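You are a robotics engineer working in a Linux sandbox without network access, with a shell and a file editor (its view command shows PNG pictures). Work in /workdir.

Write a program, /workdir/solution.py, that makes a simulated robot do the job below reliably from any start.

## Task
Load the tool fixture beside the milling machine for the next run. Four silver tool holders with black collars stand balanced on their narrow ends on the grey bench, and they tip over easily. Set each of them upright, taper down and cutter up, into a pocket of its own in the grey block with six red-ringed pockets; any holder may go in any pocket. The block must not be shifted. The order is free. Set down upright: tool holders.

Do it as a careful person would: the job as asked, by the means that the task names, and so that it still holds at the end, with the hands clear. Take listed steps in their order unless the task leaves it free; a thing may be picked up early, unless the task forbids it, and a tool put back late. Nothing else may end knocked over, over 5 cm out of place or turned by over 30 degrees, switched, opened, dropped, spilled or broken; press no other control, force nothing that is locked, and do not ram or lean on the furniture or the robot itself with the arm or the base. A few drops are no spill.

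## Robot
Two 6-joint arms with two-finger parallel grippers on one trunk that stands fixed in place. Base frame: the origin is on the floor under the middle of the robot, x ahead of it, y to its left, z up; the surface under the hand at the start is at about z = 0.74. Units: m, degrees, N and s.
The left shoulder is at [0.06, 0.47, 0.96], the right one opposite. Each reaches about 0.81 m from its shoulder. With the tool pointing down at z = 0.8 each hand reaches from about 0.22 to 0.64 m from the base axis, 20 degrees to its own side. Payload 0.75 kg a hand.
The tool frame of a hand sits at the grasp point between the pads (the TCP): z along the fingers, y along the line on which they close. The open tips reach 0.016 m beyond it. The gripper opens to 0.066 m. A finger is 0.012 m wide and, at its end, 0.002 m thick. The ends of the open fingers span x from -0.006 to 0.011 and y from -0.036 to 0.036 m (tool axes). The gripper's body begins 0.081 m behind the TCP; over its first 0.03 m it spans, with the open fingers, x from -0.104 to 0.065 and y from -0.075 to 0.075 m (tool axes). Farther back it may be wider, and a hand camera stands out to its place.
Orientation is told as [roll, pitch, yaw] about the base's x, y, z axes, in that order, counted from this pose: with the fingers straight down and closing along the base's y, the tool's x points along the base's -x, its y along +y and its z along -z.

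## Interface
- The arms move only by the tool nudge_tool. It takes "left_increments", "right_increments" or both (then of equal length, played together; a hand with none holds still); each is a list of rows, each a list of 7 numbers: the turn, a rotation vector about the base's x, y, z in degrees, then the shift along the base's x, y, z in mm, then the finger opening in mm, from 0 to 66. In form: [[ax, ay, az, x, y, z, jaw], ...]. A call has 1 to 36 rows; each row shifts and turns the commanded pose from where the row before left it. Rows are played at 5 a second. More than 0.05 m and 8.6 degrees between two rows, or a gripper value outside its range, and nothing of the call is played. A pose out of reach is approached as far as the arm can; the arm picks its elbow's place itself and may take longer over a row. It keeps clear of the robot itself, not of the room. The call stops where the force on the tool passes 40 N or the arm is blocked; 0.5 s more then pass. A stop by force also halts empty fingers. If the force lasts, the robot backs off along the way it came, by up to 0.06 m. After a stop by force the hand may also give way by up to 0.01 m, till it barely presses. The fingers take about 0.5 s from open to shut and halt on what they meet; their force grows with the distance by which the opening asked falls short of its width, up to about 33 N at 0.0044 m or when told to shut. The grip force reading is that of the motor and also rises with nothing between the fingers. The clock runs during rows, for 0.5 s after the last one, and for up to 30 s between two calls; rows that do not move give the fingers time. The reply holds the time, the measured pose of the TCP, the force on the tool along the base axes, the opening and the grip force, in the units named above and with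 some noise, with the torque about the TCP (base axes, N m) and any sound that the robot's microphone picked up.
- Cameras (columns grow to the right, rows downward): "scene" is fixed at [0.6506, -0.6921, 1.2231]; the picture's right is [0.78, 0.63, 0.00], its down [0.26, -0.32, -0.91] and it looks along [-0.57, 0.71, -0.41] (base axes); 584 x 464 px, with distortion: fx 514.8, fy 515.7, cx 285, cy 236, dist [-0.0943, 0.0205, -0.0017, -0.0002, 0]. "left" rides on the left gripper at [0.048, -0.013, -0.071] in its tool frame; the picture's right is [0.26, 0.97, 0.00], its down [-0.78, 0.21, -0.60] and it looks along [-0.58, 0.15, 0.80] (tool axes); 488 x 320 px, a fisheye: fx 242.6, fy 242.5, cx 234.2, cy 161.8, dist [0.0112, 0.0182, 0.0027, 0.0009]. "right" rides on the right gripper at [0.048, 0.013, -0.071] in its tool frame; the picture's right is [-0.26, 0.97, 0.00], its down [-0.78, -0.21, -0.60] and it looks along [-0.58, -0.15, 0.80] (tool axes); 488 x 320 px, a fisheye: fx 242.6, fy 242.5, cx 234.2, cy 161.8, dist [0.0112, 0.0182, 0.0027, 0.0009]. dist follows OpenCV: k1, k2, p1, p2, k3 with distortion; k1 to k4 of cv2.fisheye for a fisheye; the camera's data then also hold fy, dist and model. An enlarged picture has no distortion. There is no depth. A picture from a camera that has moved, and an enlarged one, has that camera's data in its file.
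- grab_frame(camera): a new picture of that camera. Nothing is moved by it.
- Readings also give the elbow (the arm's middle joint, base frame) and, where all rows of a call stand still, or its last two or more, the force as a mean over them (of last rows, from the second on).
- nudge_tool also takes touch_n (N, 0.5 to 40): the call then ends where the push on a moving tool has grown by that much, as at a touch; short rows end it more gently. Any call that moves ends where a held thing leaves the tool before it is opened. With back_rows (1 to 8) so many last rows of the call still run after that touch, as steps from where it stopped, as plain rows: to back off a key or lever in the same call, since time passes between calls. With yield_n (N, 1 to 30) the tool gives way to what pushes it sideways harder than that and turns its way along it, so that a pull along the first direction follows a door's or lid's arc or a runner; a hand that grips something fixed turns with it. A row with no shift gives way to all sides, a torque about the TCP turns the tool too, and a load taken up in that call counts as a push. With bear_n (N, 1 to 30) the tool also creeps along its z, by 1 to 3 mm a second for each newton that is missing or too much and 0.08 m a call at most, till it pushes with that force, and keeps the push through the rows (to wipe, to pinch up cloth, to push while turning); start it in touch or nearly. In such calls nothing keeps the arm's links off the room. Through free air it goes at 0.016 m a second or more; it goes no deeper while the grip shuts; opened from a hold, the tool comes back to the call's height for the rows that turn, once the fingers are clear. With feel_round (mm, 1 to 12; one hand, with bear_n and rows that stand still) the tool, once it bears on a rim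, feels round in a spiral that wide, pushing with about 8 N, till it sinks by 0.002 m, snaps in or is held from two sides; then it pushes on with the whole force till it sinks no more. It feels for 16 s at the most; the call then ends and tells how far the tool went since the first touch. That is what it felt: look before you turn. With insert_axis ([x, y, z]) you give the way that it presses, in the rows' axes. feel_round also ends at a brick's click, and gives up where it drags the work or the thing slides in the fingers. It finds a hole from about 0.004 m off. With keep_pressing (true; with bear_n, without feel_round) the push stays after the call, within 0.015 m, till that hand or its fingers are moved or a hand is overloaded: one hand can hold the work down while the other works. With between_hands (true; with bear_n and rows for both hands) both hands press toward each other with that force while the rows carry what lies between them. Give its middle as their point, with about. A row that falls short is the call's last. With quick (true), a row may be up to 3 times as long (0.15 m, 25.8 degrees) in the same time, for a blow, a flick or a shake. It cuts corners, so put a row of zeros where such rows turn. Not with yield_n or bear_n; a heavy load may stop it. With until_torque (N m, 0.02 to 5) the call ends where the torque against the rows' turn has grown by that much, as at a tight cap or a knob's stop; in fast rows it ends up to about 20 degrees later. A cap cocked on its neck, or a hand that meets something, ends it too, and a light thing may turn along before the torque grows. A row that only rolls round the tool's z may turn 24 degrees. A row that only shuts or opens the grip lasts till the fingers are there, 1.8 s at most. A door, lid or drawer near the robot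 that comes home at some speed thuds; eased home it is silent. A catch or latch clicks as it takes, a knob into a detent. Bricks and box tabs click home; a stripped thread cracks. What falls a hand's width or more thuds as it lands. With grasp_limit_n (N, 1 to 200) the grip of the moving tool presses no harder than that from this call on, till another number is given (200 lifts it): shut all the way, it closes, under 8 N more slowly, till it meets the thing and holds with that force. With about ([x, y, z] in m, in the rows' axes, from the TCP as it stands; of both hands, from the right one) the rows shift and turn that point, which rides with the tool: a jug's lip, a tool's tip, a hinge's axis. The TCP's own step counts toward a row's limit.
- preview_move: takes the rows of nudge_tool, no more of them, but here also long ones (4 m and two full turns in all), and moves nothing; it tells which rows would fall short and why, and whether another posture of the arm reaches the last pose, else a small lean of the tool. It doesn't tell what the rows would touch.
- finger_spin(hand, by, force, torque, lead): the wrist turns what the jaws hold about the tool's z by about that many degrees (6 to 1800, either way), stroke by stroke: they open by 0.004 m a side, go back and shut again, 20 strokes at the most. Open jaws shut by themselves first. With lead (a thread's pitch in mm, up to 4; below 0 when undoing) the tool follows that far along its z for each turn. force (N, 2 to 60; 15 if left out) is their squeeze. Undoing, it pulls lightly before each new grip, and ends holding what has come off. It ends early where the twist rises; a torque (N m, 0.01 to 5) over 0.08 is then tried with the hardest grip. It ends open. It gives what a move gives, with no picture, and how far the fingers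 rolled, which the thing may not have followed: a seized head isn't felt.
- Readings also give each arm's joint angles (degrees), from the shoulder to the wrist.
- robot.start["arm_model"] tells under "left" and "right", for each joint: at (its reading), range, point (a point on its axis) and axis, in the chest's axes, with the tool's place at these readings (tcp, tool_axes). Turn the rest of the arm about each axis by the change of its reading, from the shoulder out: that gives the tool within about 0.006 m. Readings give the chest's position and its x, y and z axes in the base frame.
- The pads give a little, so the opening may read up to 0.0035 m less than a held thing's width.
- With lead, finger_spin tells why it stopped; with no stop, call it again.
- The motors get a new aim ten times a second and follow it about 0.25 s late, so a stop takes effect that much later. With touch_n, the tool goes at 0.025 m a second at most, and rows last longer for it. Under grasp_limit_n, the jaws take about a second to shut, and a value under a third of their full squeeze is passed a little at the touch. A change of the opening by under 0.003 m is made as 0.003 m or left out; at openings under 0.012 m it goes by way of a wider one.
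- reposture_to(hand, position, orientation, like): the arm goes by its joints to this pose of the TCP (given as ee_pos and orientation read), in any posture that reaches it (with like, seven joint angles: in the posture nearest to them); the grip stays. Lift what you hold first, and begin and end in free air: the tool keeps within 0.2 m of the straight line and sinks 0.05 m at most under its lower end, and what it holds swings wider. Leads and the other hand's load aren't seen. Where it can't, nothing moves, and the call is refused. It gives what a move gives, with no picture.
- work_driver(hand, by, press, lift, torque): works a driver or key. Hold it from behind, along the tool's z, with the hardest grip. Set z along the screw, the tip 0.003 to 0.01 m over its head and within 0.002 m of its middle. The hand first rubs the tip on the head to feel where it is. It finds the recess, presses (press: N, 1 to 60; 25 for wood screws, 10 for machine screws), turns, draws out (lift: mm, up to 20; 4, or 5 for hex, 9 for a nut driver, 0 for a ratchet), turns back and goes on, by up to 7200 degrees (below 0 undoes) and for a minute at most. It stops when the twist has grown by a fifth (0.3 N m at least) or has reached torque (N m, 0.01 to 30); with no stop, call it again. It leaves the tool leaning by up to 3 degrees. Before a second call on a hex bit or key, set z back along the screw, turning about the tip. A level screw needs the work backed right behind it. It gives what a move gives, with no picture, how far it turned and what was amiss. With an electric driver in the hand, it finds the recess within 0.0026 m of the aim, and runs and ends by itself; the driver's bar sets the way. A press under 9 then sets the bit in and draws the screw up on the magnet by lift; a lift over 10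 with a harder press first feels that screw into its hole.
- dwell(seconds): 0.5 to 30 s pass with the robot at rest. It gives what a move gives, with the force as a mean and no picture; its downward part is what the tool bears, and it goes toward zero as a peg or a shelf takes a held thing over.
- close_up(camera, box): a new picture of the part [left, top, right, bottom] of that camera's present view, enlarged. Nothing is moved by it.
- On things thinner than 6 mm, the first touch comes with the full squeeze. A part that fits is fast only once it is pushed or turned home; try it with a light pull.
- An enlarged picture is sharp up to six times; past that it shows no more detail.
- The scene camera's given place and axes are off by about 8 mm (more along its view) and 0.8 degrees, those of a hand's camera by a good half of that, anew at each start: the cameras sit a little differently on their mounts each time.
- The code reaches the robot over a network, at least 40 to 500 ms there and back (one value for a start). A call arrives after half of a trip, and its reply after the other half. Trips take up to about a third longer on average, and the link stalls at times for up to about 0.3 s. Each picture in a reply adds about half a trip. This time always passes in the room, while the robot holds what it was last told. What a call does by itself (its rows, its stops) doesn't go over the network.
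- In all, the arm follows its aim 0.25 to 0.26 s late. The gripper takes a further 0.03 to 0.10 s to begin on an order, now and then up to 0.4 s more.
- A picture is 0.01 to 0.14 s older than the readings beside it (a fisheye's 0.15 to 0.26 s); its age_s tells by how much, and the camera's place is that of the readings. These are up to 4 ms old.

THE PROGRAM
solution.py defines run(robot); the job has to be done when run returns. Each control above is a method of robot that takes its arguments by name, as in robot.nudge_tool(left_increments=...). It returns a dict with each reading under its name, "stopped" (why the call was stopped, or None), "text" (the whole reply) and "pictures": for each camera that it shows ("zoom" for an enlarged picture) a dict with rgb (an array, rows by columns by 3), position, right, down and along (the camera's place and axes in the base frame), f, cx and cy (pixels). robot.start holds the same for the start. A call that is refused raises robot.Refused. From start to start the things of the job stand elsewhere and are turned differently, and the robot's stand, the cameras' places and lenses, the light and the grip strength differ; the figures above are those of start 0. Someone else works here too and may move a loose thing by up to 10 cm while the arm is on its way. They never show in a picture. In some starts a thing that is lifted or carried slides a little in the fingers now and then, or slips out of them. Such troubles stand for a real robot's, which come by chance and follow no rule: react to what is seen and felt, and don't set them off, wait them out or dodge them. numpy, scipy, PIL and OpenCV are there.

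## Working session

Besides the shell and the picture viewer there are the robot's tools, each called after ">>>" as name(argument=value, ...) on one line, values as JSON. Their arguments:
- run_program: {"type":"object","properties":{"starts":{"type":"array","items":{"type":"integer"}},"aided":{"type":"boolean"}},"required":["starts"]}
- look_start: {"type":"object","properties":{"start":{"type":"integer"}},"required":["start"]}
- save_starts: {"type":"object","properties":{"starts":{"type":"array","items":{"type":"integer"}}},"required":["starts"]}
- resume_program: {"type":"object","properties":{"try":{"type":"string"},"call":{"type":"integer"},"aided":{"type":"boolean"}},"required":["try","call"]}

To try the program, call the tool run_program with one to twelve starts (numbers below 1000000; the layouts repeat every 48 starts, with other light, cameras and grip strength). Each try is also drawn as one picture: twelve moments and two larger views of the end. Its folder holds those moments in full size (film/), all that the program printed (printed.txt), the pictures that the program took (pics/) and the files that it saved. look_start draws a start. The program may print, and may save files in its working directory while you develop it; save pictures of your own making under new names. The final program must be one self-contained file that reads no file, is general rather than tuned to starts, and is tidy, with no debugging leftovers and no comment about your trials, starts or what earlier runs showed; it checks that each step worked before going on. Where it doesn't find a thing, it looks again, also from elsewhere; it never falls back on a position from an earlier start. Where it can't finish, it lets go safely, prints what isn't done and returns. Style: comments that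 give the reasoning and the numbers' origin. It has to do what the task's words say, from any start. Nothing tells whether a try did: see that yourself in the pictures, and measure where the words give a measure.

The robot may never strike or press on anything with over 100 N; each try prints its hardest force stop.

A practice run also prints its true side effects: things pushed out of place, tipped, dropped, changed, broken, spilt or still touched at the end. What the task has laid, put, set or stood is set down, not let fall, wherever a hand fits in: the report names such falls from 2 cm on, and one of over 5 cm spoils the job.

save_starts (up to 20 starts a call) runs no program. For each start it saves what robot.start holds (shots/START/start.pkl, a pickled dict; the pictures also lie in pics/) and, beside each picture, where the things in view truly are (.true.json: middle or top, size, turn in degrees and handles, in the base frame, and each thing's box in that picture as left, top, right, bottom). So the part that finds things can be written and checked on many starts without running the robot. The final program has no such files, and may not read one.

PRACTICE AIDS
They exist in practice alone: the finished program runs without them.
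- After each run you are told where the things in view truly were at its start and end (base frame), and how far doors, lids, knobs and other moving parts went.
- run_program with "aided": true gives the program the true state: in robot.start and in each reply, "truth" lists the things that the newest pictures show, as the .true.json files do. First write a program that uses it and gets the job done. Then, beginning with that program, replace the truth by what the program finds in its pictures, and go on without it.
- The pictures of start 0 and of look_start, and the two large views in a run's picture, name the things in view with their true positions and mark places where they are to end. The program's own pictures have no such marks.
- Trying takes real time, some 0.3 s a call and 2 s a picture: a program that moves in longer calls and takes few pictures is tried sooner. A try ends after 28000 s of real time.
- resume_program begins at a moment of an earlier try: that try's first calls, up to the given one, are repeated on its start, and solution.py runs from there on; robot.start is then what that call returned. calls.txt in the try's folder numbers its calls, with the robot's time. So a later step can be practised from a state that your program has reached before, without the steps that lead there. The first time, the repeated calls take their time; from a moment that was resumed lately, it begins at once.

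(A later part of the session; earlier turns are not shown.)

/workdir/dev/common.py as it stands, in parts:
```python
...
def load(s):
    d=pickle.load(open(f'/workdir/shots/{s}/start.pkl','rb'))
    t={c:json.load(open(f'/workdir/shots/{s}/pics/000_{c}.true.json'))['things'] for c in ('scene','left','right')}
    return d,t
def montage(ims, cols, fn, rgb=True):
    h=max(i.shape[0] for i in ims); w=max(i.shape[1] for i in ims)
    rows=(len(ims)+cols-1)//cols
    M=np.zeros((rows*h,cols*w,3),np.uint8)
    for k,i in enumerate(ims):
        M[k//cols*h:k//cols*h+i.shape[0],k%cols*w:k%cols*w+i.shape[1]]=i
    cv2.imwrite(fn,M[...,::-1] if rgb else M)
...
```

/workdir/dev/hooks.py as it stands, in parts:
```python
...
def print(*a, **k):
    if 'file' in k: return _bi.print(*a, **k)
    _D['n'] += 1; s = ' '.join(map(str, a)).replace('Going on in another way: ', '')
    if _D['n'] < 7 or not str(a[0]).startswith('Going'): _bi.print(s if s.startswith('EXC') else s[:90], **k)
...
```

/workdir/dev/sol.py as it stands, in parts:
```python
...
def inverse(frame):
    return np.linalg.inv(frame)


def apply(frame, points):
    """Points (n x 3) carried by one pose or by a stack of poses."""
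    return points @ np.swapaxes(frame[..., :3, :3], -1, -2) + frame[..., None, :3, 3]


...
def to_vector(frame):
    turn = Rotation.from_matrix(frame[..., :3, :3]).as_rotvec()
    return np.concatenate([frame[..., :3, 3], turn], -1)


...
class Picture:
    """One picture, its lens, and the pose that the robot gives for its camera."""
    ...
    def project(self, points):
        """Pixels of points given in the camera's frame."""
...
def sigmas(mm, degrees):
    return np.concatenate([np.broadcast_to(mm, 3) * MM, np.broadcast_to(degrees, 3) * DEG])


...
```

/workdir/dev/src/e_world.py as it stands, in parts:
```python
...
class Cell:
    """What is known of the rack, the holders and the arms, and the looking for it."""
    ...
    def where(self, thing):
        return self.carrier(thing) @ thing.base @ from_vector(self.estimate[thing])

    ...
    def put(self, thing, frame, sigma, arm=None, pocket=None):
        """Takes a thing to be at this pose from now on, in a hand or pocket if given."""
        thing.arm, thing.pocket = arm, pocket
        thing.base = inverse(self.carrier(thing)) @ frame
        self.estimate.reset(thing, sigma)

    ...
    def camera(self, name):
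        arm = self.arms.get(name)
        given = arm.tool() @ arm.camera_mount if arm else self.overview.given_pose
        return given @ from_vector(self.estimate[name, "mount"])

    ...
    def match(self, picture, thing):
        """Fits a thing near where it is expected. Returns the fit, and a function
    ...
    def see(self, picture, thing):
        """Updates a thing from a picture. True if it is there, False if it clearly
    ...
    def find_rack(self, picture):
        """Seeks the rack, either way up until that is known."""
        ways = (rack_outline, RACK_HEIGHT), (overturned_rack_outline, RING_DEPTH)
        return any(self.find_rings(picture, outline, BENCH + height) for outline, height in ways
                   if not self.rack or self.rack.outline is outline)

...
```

>>> run_program(starts=[480,485,489,493,497,501,506,510,514,518,522,527])

```text
start 480: the program ran to its end; ended at 445 s after 224 calls; force stops 0; side effects: none; picture: runs/027_start480/film.png
truly, at the start (base frame, m): tool holder middle [0.419, 0.099, 0.821], turned 9.0 degrees; tool holder rack middle [0.353, -0.118, 0.775], turned 14.0 degrees; tool holder middle [0.269, -0.371, 0.821], turned 172.0 degrees; tool holder middle [0.219, 0.098, 0.821], turned -167.0 degrees; tool holder middle [0.347, 0.209, 0.821], turned -126.0 degrees
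truly, at the end (base frame, m): tool holder middle [0.371, -0.042, 0.825], turned -14.0 degrees; tool holder rack middle [0.353, -0.118, 0.775], turned 14.0 degrees; tool holder middle [0.335, -0.194, 0.825], turned -169.0 degrees; tool holder middle [0.388, -0.11, 0.825], turned 166.0 degrees; tool holder middle [0.303, -0.058, 0.825], turned 117.0 degrees; vice jaw middle [0.354, -0.73, 0.806], slid to 0.0 (shut 0.0, open 0.008); aluminium blank middle [0.55, -0.503, 0.758], turned -90.0 degrees; vice screw middle [0.378, -0.73, 0.789], turned to -0.0 degrees (shut 0.0, open -720.0); fixture pallet middle [0.32, -0.73, 0.774], turned -90.0 degrees; parts tray middle [0.55, -0.56, 0.751], turned -90.0 degrees
truly, parts that move: vice jaw slides from 0 (shut) to 8 (open) mm: 0 at the start, 0 to 0 on the way, 0 at the end; vice screw turns from 0 (shut) to -720 (open) degrees: -0 at the start, -633 to -0 on the way, -0 at the end; rack clear button slides from 0 (shut) to 3 (open) mm: -0 at the start, -0 to -0 on the way, -0 at the end; vice screw turns from 0 (shut) to -720 (open) degrees: -633 at the start, -633 to -633 on the way, -633 at the end; vice screw turns from 0 (shut) to -720 (open) degrees: -0 at the start, -0 to -0 on the way, -0 at the end
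Going on in another way: the left arm was stopped: stopped in row 15 (left hand): the held thing left the tool; the commanded pose is now the measured one.
All holders sit upright in their pockets.

start 485: the program ran to its end; ended at 275 s after 167 calls; force stops 0; side effects: none; picture: runs/027_start485/film.png
truly, at the start (base frame, m): tool holder middle [0.369, 0.129, 0.821], turned 96.0 degrees; tool holder rack middle [0.316, -0.115, 0.775], turned -4.0 degrees; tool holder middle [0.322, -0.325, 0.821], turned -77.0 degrees; tool holder middle [0.247, 0.172, 0.821], turned 19.0 degrees; tool holder middle [0.382, 0.268, 0.821], turned 112.0 degrees
truly, at the end (base frame, m): tool holder middle [0.286, -0.043, 0.825], turned 100.0 degrees; tool holder rack middle [0.316, -0.115, 0.775], turned -4.0 degrees; tool holder middle [0.346, -0.187, 0.825], turned -61.0 degrees; tool holder middle [0.356, -0.048, 0.825], turned -44.0 degrees; tool holder middle [0.281, -0.113, 0.825], turned 117.0 degrees; vice jaw middle [0.354, -0.68, 0.806], slid to 0.0 (shut 0.0, open 0.008); fixture pallet middle [0.594, 0.589, 1.309], turned -90.0 degrees; vice screw middle [0.378, -0.68, 0.789], turned to -0.0 degrees (shut 0.0, open -720.0); fixture pallet middle [0.32, -0.68, 0.774], turned -90.0 degrees; aluminium blank middle [0.594, 0.589, 1.351], turned -90.0 degrees; aluminium blank middle [0.55, -0.453, 0.758], turned -90.0 degrees; aluminium blank middle [0.55, -0.565, 0.758], turned -89.0 degrees; parts tray middle [0.55, -0.51, 0.751], turned -90.0 degrees
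truly, parts that move: vice jaw slides from 0 (shut) to 8 (open) mm: 0 at the start, 0 to 0 on the way, 0 at the end; vice screw turns from 0 (shut) to -720 (open) degrees: -0 at the start, -633 to -0 on the way, -0 at the end; rack clear button slides from 0 (shut) to 3 (open) mm: -0 at the start, -0 to -0 on the way, -0 at the end; vice screw turns from 0 (shut) to -720 (open) degrees: -0 at the start, -0 to -0 on the way, -0 at the end; vice screw turns from 0 (shut) to -720 (open) degrees: -633 at the start, -633 to -633 on the way, -633 at the end
All holders sit upright in their pockets.

start 489: the program ran to its end; ended at 309 s after 192 calls; force stops 0; side effects: none; picture: runs/027_start489/film.png
truly, at the start (base frame, m): tool holder middle [0.394, 0.06, 0.821], turned -180.0 degrees; tool holder rack middle [0.408, -0.203, 0.775], turned 95.0 degrees; tool holder middle [0.288, -0.435, 0.821], turned -20.0 degrees; tool holder middle [0.281, 0.0, 0.821], turned -58.0 degrees; tool holder middle [0.267, 0.135, 0.821], turned 47.0 degrees
truly, at the end (base frame, m): tool holder middle [0.482, -0.232, 0.821], turned -168.0 degrees; tool holder rack middle [0.408, -0.203, 0.775], turned 95.0 degrees; tool holder middle [0.341, -0.243, 0.821], turned 6.0 degrees; tool holder middle [0.475, -0.162, 0.821], turned -87.0 degrees; tool holder middle [0.405, -0.168, 0.821], turned -23.0 degrees; fixture pallet middle [0.594, 0.489, 1.309], turned -90.0 degrees; vice screw middle [0.652, 0.489, 1.323], turned to -633.0 degrees (shut 0.0, open -720.0); aluminium blank middle [0.55, -0.553, 0.758], turned -91.0 degrees
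truly, parts that move: vice screw turns from 0 (shut) to -720 (open) degrees: -633 at the start, -633 to -633 on the way, -633 at the end; vice jaw slides from 0 (shut) to 8 (open) mm: 0 at the start, 0 to 0 on the way, 0 at the end; rack clear button slides from 0 (shut) to 3 (open) mm: -0 at the start, -0 to -0 on the way, -0 at the end; rack count button slides from 0 (shut) to 3 (open) mm: -0 at the start, -0 to -0 on the way, -0 at the end; vice screw turns from 0 (shut) to -720 (open) degrees: -0 at the start, -0 to -0 on the way, -0 at the end; vice screw turns from 0 (shut) to -720 (open) degrees: -633 at the start, -633 to -633 on the way, -633 at the end
All holders sit upright in their pockets.

start 493: the program ran to its end; ended at 345 s after 213 calls; force stops 0; side effects: none; picture: runs/027_start493/film.png
truly, at the start (base frame, m): tool holder middle [0.467, 0.104, 0.821], turned 130.0 degrees; tool holder rack middle [0.366, -0.16, 0.775], turned -29.0 degrees; tool holder middle [0.37, -0.402, 0.821], turned 158.0 degrees; tool holder middle [0.386, 0.047, 0.821], turned 178.0 degrees; tool holder middle [0.312, 0.187, 0.821], turned 45.0 degrees
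truly, at the end (base frame, m): tool holder middle [0.37, -0.082, 0.825], turned 84.0 degrees; tool holder rack middle [0.366, -0.16, 0.775], turned -29.0 degrees; tool holder middle [0.362, -0.238, 0.825], turned -176.0 degrees; tool holder middle [0.302, -0.204, 0.825], turned 121.0 degrees; tool holder middle [0.431, -0.116, 0.825], turned 53.0 degrees
truly, parts that move: vice jaw slides from 0 (shut) to 8 (open) mm: 0 at the start, 0 to 0 on the way, 0 at the end; vice screw turns from 0 (shut) to -720 (open) degrees: -0 at the start, -0 to -0 on the way, -0 at the end
All holders sit upright in their pockets.

start 497: the program ran to its end; ended at 358 s after 193 calls; force stops 0; side effects: none; picture: runs/027_start497/film.png
truly, at the start (base frame, m): tool holder middle [0.432, 0.094, 0.821], turned -173.0 degrees; tool holder rack middle [0.383, -0.149, 0.775], turned -7.0 degrees; tool holder middle [0.41, -0.342, 0.821], turned 38.0 degrees; tool holder middle [0.307, 0.094, 0.821], turned -78.0 degrees; tool holder middle [0.378, 0.233, 0.821], turned 144.0 degrees
truly, at the end (base frame, m): tool holder middle [0.358, -0.075, 0.825], turned 141.0 degrees; tool holder rack middle [0.383, -0.149, 0.775], turned -8.0 degrees; tool holder middle [0.409, -0.223, 0.825], turned 94.0 degrees; tool holder middle [0.339, -0.213, 0.825], turned -142.0 degrees; tool holder middle [0.417, -0.153, 0.825], turned 147.0 degrees; vice jaw middle [0.454, -0.73, 0.806], slid to 0.0 (shut 0.0, open 0.008)
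truly, parts that move: vice jaw slides from 0 (shut) to 8 (open) mm: 0 at the start, 0 to 0 on the way, 0 at the end; vice screw turns from 0 (shut) to -720 (open) degrees: -0 at the start, -0 to -0 on the way, -0 at the end
All holders sit upright in their pockets.

start 501: the program ran to its end; ended at 336 s after 171 calls; force stops 0; side effects: none; picture: runs/027_start501/film.png
truly, at the start (base frame, m): tool holder middle [0.382, 0.207, 0.821], turned 14.0 degrees; tool holder rack middle [0.345, -0.11, 0.775], turned -8.0 degrees; tool holder middle [0.408, -0.308, 0.821], turned 85.0 degrees; tool holder middle [0.285, 0.088, 0.821], turned 39.0 degrees; tool holder middle [0.47, 0.221, 0.821], turned 81.0 degrees
truly, at the end (base frame, m): tool holder middle [0.39, -0.046, 0.825], turned -46.0 degrees; tool holder rack middle [0.345, -0.11, 0.775], turned -8.0 degrees; tool holder middle [0.37, -0.184, 0.825], turned 94.0 degrees; tool holder middle [0.3, -0.174, 0.825], turned -23.0 degrees; tool holder middle [0.321, -0.035, 0.825], turned 88.0 degrees; vice jaw middle [0.454, -0.68, 0.806], slid to 0.0 (shut 0.0, open 0.008); fixture pallet middle [0.42, -0.68, 0.774], turned -90.0 degrees; vice screw middle [0.478, -0.68, 0.789], turned to -0.0 degrees (shut 0.0, open -720.0)
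truly, parts that move: vice jaw slides from 0 (shut) to 8 (open) mm: 0 at the start, 0 to 0 on the way, 0 at the end; vice screw turns from 0 (shut) to -720 (open) degrees: -0 at the start, -0 to -0 on the way, -0 at the end
All holders sit upright in their pockets.

start 506: the program ran to its end; ended at 284 s after 168 calls; force stops 0; side effects: none; picture: runs/027_start506/film.png
truly, at the start (base frame, m): tool holder middle [0.455, 0.073, 0.821], turned 5.0 degrees; tool holder rack middle [0.341, -0.143, 0.775], turned -65.0 degrees; tool holder middle [0.407, -0.401, 0.821], turned 107.0 degrees; tool holder middle [0.299, 0.058, 0.821], turned 147.0 degrees; tool holder middle [0.292, 0.174, 0.821], turned -65.0 degrees
truly, at the end (base frame, m): tool holder middle [0.389, -0.082, 0.825], turned -39.0 degrees; tool holder rack middle [0.341, -0.143, 0.775], turned -65.0 degrees; tool holder middle [0.293, -0.204, 0.825], turned 145.0 degrees; tool holder middle [0.42, -0.144, 0.825], turned 133.0 degrees; tool holder middle [0.262, -0.142, 0.825], turned -53.0 degrees
truly, parts that move: rack clear button slides from 0 (shut) to 3 (open) mm: -0 at the start, -0 to -0 on the way, -0 at the end; vice screw turns from 0 (shut) to -720 (open) degrees: -0 at the start, -0 to -0 on the way, -0 at the end; vice jaw slides from 0 (shut) to 8 (open) mm: 0 at the start, 0 to 0 on the way, 0 at the end
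All holders sit upright in their pockets.

start 510: the program ran to its end; ended at 265 s after 154 calls; force stops 0; side effects: none; picture: runs/027_start510/film.png
truly, at the start (base frame, m): tool holder middle [0.424, 0.111, 0.821], turned 83.0 degrees; tool holder rack middle [0.369, -0.122, 0.775], turned 174.0 degrees; tool holder middle [0.409, -0.418, 0.821], turned 159.0 degrees; tool holder middle [0.274, 0.038, 0.821], turned -168.0 degrees; tool holder middle [0.41, 0.219, 0.821], turned 81.0 degrees
truly, at the end (base frame, m): tool holder middle [0.341, -0.049, 0.825], turned 66.0 degrees; tool holder rack middle [0.369, -0.122, 0.775], turned 174.0 degrees; tool holder middle [0.397, -0.195, 0.825], turned -170.0 degrees; tool holder middle [0.327, -0.188, 0.825], turned 121.0 degrees; tool holder middle [0.411, -0.056, 0.825], turned 100.0 degrees; vice jaw middle [0.404, -0.73, 0.806], slid to 0.0 (shut 0.0, open 0.008); vice screw middle [0.427, -0.73, 0.789], turned to -0.0 degrees (shut 0.0, open -720.0); fixture pallet middle [0.37, -0.73, 0.774], turned -90.0 degrees
truly, parts that move: vice jaw slides from 0 (shut) to 8 (open) mm: 0 at the start, 0 to 0 on the way, 0 at the end; vice screw turns from 0 (shut) to -720 (open) degrees: -0 at the start, -0 to -0 on the way, -0 at the end; rack clear button slides from 0 (shut) to 3 (open) mm: -0 at the start, -0 to -0 on the way, -0 at the end
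All holders sit upright in their pockets.

start 514: the program ran to its end; ended at 381 s after 206 calls; force stops 0; side effects: none; picture: runs/027_start514/film.png
truly, at the start (base frame, m): tool holder middle [0.451, 0.04, 0.821], turned -174.0 degrees; tool holder rack middle [0.385, -0.15, 0.775], turned -73.0 degrees; tool holder middle [0.396, -0.352, 0.821], turned -147.0 degrees; tool holder middle [0.361, 0.128, 0.821], turned 118.0 degrees; tool holder middle [0.232, 0.176, 0.821], turned 172.0 degrees
truly, at the end (base frame, m): tool holder middle [0.442, -0.096, 0.825], turned 128.0 degrees; tool holder rack middle [0.385, -0.15, 0.775], turned -73.0 degrees; tool holder middle [0.395, -0.184, 0.825], turned -126.0 degrees; tool holder middle [0.308, -0.137, 0.825], turned 140.0 degrees; tool holder middle [0.328, -0.203, 0.825], turned 78.0 degrees; fixture pallet middle [0.644, 0.539, 1.309], turned -90.0 degrees; vice jaw middle [0.404, -0.73, 0.806], slid to 0.0 (shut 0.0, open 0.008); aluminium blank middle [0.644, 0.539, 1.351], turned -90.0 degrees; vice screw middle [0.428, -0.73, 0.789], turned to -0.0 degrees (shut 0.0, open -720.0); fixture pallet middle [0.37, -0.73, 0.774], turned -90.0 degrees
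truly, parts that move: vice screw turns from 0 (shut) to -720 (open) degrees: -0 at the start, -0 to -0 on the way, -0 at the end; vice jaw slides from 0 (shut) to 8 (open) mm: 0 at the start, 0 to 0 on the way, 0 at the end; rack clear button slides from 0 (shut) to 3 (open) mm: -0 at the start, -0 to -0 on the way, -0 at the end
All holders sit upright in their pockets.

start 518: the program ran to its end; ended at 308 s after 170 calls; force stops 0; side effects: none; picture: runs/027_start518/film.png
truly, at the start (base frame, m): tool holder middle [0.388, 0.055, 0.821], turned -163.0 degrees; tool holder rack middle [0.39, -0.168, 0.775], turned -48.0 degrees; tool holder middle [0.375, -0.371, 0.821], turned -180.0 degrees; tool holder middle [0.241, 0.178, 0.821], turned -41.0 degrees; tool holder middle [0.278, 0.081, 0.821], turned -178.0 degrees; aluminium blank middle [0.55, -0.503, 0.758], turned -91.0 degrees; rack clear button middle [0.76, -0.296, 0.748], slid to -0.0 (shut 0.0, open 0.003); parts tray middle [0.55, -0.56, 0.751], turned -90.0 degrees
truly, at the end (base frame, m): tool holder middle [0.315, -0.188, 0.825], turned 146.0 degrees; tool holder rack middle [0.39, -0.168, 0.775], turned -48.0 degrees; tool holder middle [0.465, -0.147, 0.825], turned 171.0 degrees; tool holder middle [0.419, -0.095, 0.825], turned 10.0 degrees; tool holder middle [0.413, -0.193, 0.825], turned -179.0 degrees; fixture pallet middle [0.594, 0.539, 1.309], turned -90.0 degrees; aluminium blank middle [0.594, 0.539, 1.351], turned -90.0 degrees; vice jaw middle [0.354, -0.73, 0.806], slid to 0.0 (shut 0.0, open 0.008); aluminium blank middle [0.55, -0.503, 0.758], turned -91.0 degrees; vice screw middle [0.377, -0.73, 0.789], turned to -0.0 degrees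 (shut 0.0, open -720.0); fixture pallet middle [0.32, -0.73, 0.774], turned -90.0 degrees
truly, parts that move: rack clear button slides from 0 (shut) to 3 (open) mm: -0 at the start, -0 to -0 on the way, -0 at the end; vice jaw slides from 0 (shut) to 8 (open) mm: 0 at the start, 0 to 0 on the way, 0 at the end; vice screw turns from 0 (shut) to -720 (open) degrees: -0 at the start, -633 to -0 on the way, -0 at the end; rack count button slides from 0 (shut) to 3 (open) mm: -0 at the start, -0 to -0 on the way, -0 at the end
All holders sit upright in their pockets.

start 522: the program ran to its end; ended at 361 s after 166 calls; force stops 0; side effects: none; picture: runs/027_start522/film.png
truly, at the start (base frame, m): tool holder middle [0.47, 0.1, 0.821], turned -161.0 degrees; tool holder rack middle [0.38, -0.08, 0.775], turned 0.0 degrees; tool holder middle [0.421, -0.24, 0.821], turned 144.0 degrees; tool holder middle [0.259, 0.071, 0.821], turned -6.0 degrees; tool holder middle [0.351, 0.196, 0.821], turned 82.0 degrees
truly, at the end (base frame, m): tool holder middle [0.415, -0.01, 0.825], turned -176.0 degrees; tool holder rack middle [0.38, -0.08, 0.775], turned 0.0 degrees; tool holder middle [0.345, -0.15, 0.825], turned 120.0 degrees; tool holder middle [0.415, -0.08, 0.825], turned -13.0 degrees; tool holder middle [0.345, -0.01, 0.825], turned 140.0 degrees; vice jaw middle [0.404, -0.68, 0.806], slid to 0.0 (shut 0.0, open 0.008); vice screw middle [0.428, -0.68, 0.789], turned to -0.0 degrees (shut 0.0, open -720.0); fixture pallet middle [0.37, -0.68, 0.774], turned -90.0 degrees
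truly, parts that move: vice jaw slides from 0 (shut) to 8 (open) mm: 0 at the start, 0 to 0 on the way, 0 at the end; vice screw turns from 0 (shut) to -720 (open) degrees: -0 at the start, -0 to -0 on the way, -0 at the end; rack clear button slides from 0 (shut) to 3 (open) mm: -0 at the start, -0 to -0 on the way, -0 at the end
All holders sit upright in their pockets.

start 527: the program ran to its end; ended at 294 s after 172 calls; force stops 0; side effects: none; picture: runs/027_start527/film.png
truly, at the start (base frame, m): tool holder middle [0.385, 0.116, 0.821], turned -40.0 degrees; tool holder rack middle [0.338, -0.126, 0.775], turned 22.0 degrees; tool holder middle [0.362, -0.401, 0.821], turned 5.0 degrees; tool holder middle [0.227, 0.073, 0.821], turned 54.0 degrees; tool holder middle [0.407, 0.328, 0.821], turned 11.0 degrees
truly, at the end (base frame, m): tool holder middle [0.344, -0.048, 0.825], turned -64.0 degrees; tool holder rack middle [0.338, -0.126, 0.775], turned 22.0 degrees; tool holder middle [0.332, -0.204, 0.825], turned 37.0 degrees; tool holder middle [0.371, -0.113, 0.825], turned 99.0 degrees; tool holder middle [0.279, -0.075, 0.825], turned 5.0 degrees; vice jaw middle [0.404, -0.73, 0.806], slid to 0.0 (shut 0.0, open 0.008); vice screw middle [0.427, -0.73, 0.789], turned to -0.0 degrees (shut 0.0, open -720.0); fixture pallet middle [0.37, -0.73, 0.774], turned -90.0 degrees
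truly, parts that move: vice jaw slides from 0 (shut) to 8 (open) mm: 0 at the start, 0 to 0 on the way, 0 at the end; vice screw turns from 0 (shut) to -720 (open) degrees: -0 at the start, -0 to -0 on the way, -0 at the end
All holders sit upright in their pockets.
```

```bash
cd /workdir; python3 - <<'E'
import numpy as np, json, glob, os, cv2
from PIL import Image, ImageDraw
D={480:((.353,-.118,14),[(.371,-.042),(.335,-.194),(.388,-.11),(.303,-.058)]),
485:((.316,-.115,-4),[(.286,-.043),(.346,-.187),(.356,-.048),(.281,-.113)]),
489:((.408,-.203,95),[(.482,-.232),(.341,-.243),(.475,-.162),(.405,-.168)]),
493:((.366,-.16,-29),[(.37,-.082),(.362,-.238),(.302,-.204),(.431,-.116)]),
497:((.383,-.149,-8),[(.358,-.075),(.409,-.223),(.339,-.213),(.417,-.153)]),
501:((.345,-.11,-8),[(.39,-.046),(.37,-.184),(.3,-.174),(.321,-.035)]),
506:((.341,-.143,-65),[(.389,-.082),(.293,-.204),(.42,-.144),(.262,-.142)]),
510:((.369,-.122,174),[(.341,-.049),(.397,-.195),(.327,-.188),(.411,-.056)]),
514:((.385,-.15,-73),[(.442,-.096),(.395,-.184),(.308,-.137),(.328,-.203)]),
518:((.39,-.168,-48),[(.315,-.188),(.465,-.147),(.419,-.095),(.413,-.193)]),
522:((.38,-.08,0),[(.415,-.01),(.345,-.15),(.415,-.08),(.345,-.01)]),
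527:((.338,-.126,22),[(.344,-.048),(.332,-.204),(.371,-.113),(.279,-.075)])}
P=np.array([[x,y] for x in(-.035,.035) for y in(-.07,0,.07)])
for s,((x,y,a),H) in D.items():
    a=np.radians(a);R=np.array([[np.cos(a),-np.sin(a)],[np.sin(a),np.cos(a)]]);Q=P@R.T+[x,y]
    d=np.linalg.norm(np.array(H)[:,None]-Q,axis=-1);print(s,len(set(d.argmin(1))),(d.min(1)*1000).max().round(1),end=' | ')
print(); print([t for t in json.load(open('shots/17/pics/000_scene.true.json'))['things'] if 'holder rack' in t['name']])
fs=sorted(glob.glob('runs/027_start497/film/*')); print([os.path.basename(f) for f in fs])
im=Image.new('RGB',(1200,640))
for i,f in enumerate(sorted(glob.glob('runs/027_start480/pics/*zoom*.png'))[:32]):
    p=Image.open(f).convert('RGB');p.thumbnail((100,90));ImageDraw.Draw(p).text((2,2),os.path.basename(f)[:3],fill=(255,255,0));im.paste(p,(i%12*100,i//12*80))
im.paste(Image.open('runs/027_start489/film.png').crop((60,600,1260,1000)),(0,240)); im.save('dev/a.png')
E
```

```text
480 4 1.1 | 485 4 0.4 | 489 4 1.2 | 493 4 0.7 | 497 4 1.1 | 501 4 1.2 | 506 4 1.4 | 510 4 0.6 | 514 4 1.0 | 518 4 1.1 | 522 4 0.0 | 527 4 0.9 | 
[{'name': 'tool holder rack', 'centre': [0.383, -0.149, 0.775], 'size': [0.2, 0.22, 0.07], 'yaw': -7.0, 'tilt': 0, 'foot_top_z': [0.74, 0.81], 'box': [174, 257, 334, 363]}]
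['00_0s.png', '01_15s.png', '02_45s.png', '03_60s.png', '04_83s.png', '05_107s.png', '06_138s.png', '07_178s.png', '08_217s.png', '09_254s.png', '10_318s.png', '11_358s.png']
```

View /workdir/dev/a.png

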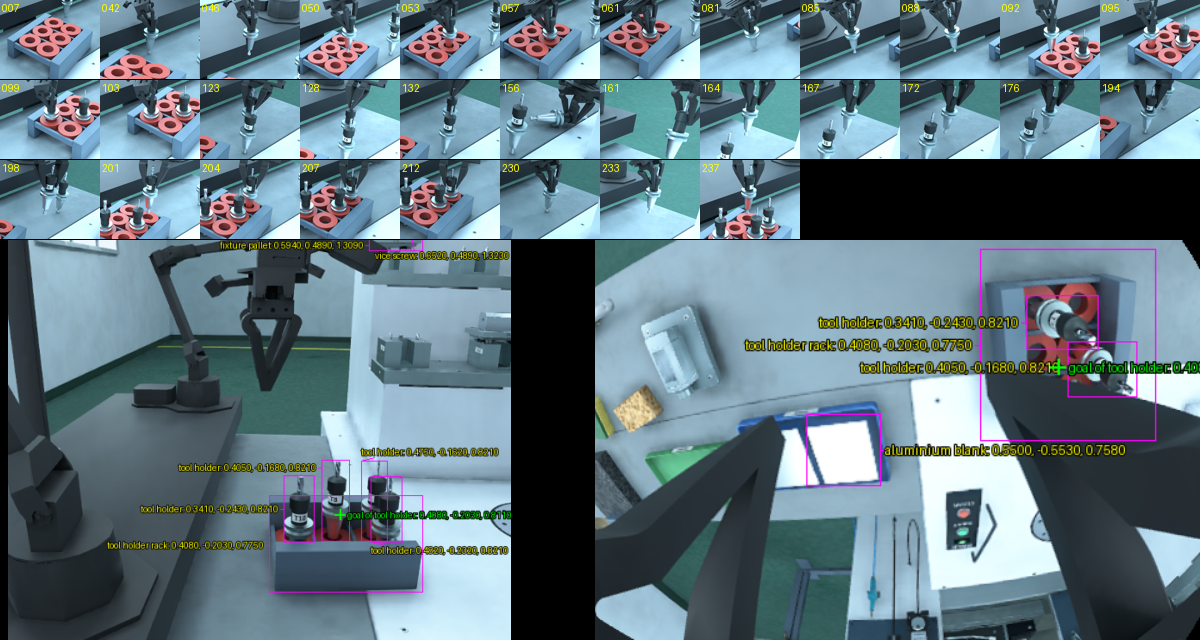

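```bash
cd /workdir/dev; export OMP_NUM_THREADS=1 OPENBLAS_NUM_THREADS=1; cat > w5.py <<'E'
from common import *; import sol as S, glob, os, sys
from PIL import Image
def pic(f):
    j=json.load(open(f[:-3]+'json')); j['rgb']=np.array(Image.open(f).convert('RGB')); return S.Picture('scene',j)
class R: pass
r=R(); r.start=load(17)[0]; c=S.Cell(r); c.overview=pic('../runs/027_start497/pics/000_scene.png')
for a in c.arms.values(): a.angles[0]=np.sign(a.shoulder[1])*2.5
print(c.find_rack(pic(sorted(glob.glob('../runs/027_start497/pics/*scene.png'))[1])))
Z=sorted(glob.glob('../runs/027_start497/pics/*zoom.png')); print(c.see(pic(Z[0]),c.rack))
f0=c.where(c.rack); c.estimate.covariance*=1e-6
for f in Z:
    c.put(c.rack,f0,S.sigmas((2,2,0),(0,0,1))); fit,acc=c.match(pic(f),c.rack)
    if fit.count>120 and fit.share>.6:
        acc(); v=S.to_vector(S.inverse(f0)@c.where(c.rack)); print(os.path.basename(f)[:3],fit.count,round(fit.share,2),(v[:2]*1000).round(1),round(v[5]/S.DEG,2))
F=sorted(glob.glob('../runs/027_start497/film/*')); A,B=[cv2.imread(f) for f in (F[0],F[-1])]
uv=c.overview.project(S.apply(S.inverse(c.camera('scene'))@f0,np.zeros((1,3))))[0].astype(int); print(A.shape,uv)
cr=lambda I:cv2.resize(I[uv[1]-60:uv[1]+90,uv[0]-110:uv[0]+110],None,fx=2,fy=2)
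montage([cr(A),cr(B),cr(np.clip(128+2*(A.astype(int)-B),0,255).astype(np.uint8))],3,'a.png',False)
E
python3 w5.py
```

```text
True
True
007 232 0.98 [-0.2  0.4] -0.01
047 126 0.7 [-0.1  0.2] -0.0
051 232 0.85 [-0.2  0.4] -0.0
056 232 0.68 [-0.2  0.4] 0.01
090 232 0.84 [-0.1  0.3] -0.0
094 232 0.94 [-0.1  0.3] 0.0
097 232 0.78 [-0.2  0.4] -0.01
100 232 0.71 [-0.2  0.4] -0.02
105 232 0.68 [-0.2  0.4] -0.01
123 226 0.76 [-0.2  0.4] -0.01
130 178 0.69 [-0.2  0.4] 0.0
133 232 0.75 [-0.2  0.4] -0.01
137 232 0.72 [-0.2  0.4] -0.02
141 232 0.72 [-0.2  0.4] -0.02
166 216 0.69 [-0.1  0.2] -0.01
170 169 0.64 [-0.2  0.3] 0.01
173 228 0.68 [-0.2  0.3] -0.02
(400, 640, 3) [175 270]
```

View /workdir/dev/a.png

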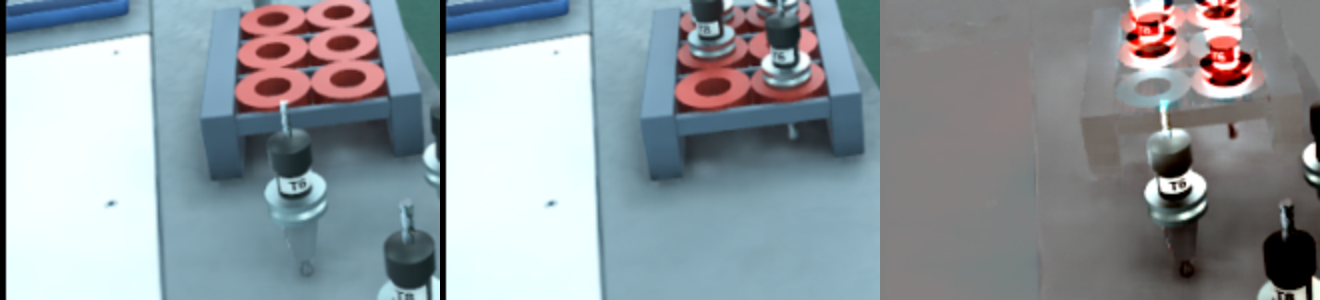

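```bash
cd /workdir; cmp solution.py runs/027_start480/solution.py && echo "same as tested"; grep -n -E "open\(|pickle|truth|_say|dbg|imwrite" solution.py; grep -n "print(" solution.py; wc -l solution.py
```

```text
same as tested
1743:                print(f"Going on in another way: {trouble}.")
1759:        print(f"Not done: {missing} of the {HOLDER_COUNT} holders aren't in a pocket." if missing
1768:        print(f"Giving up: {error!r}.")
1769 solution.py
```

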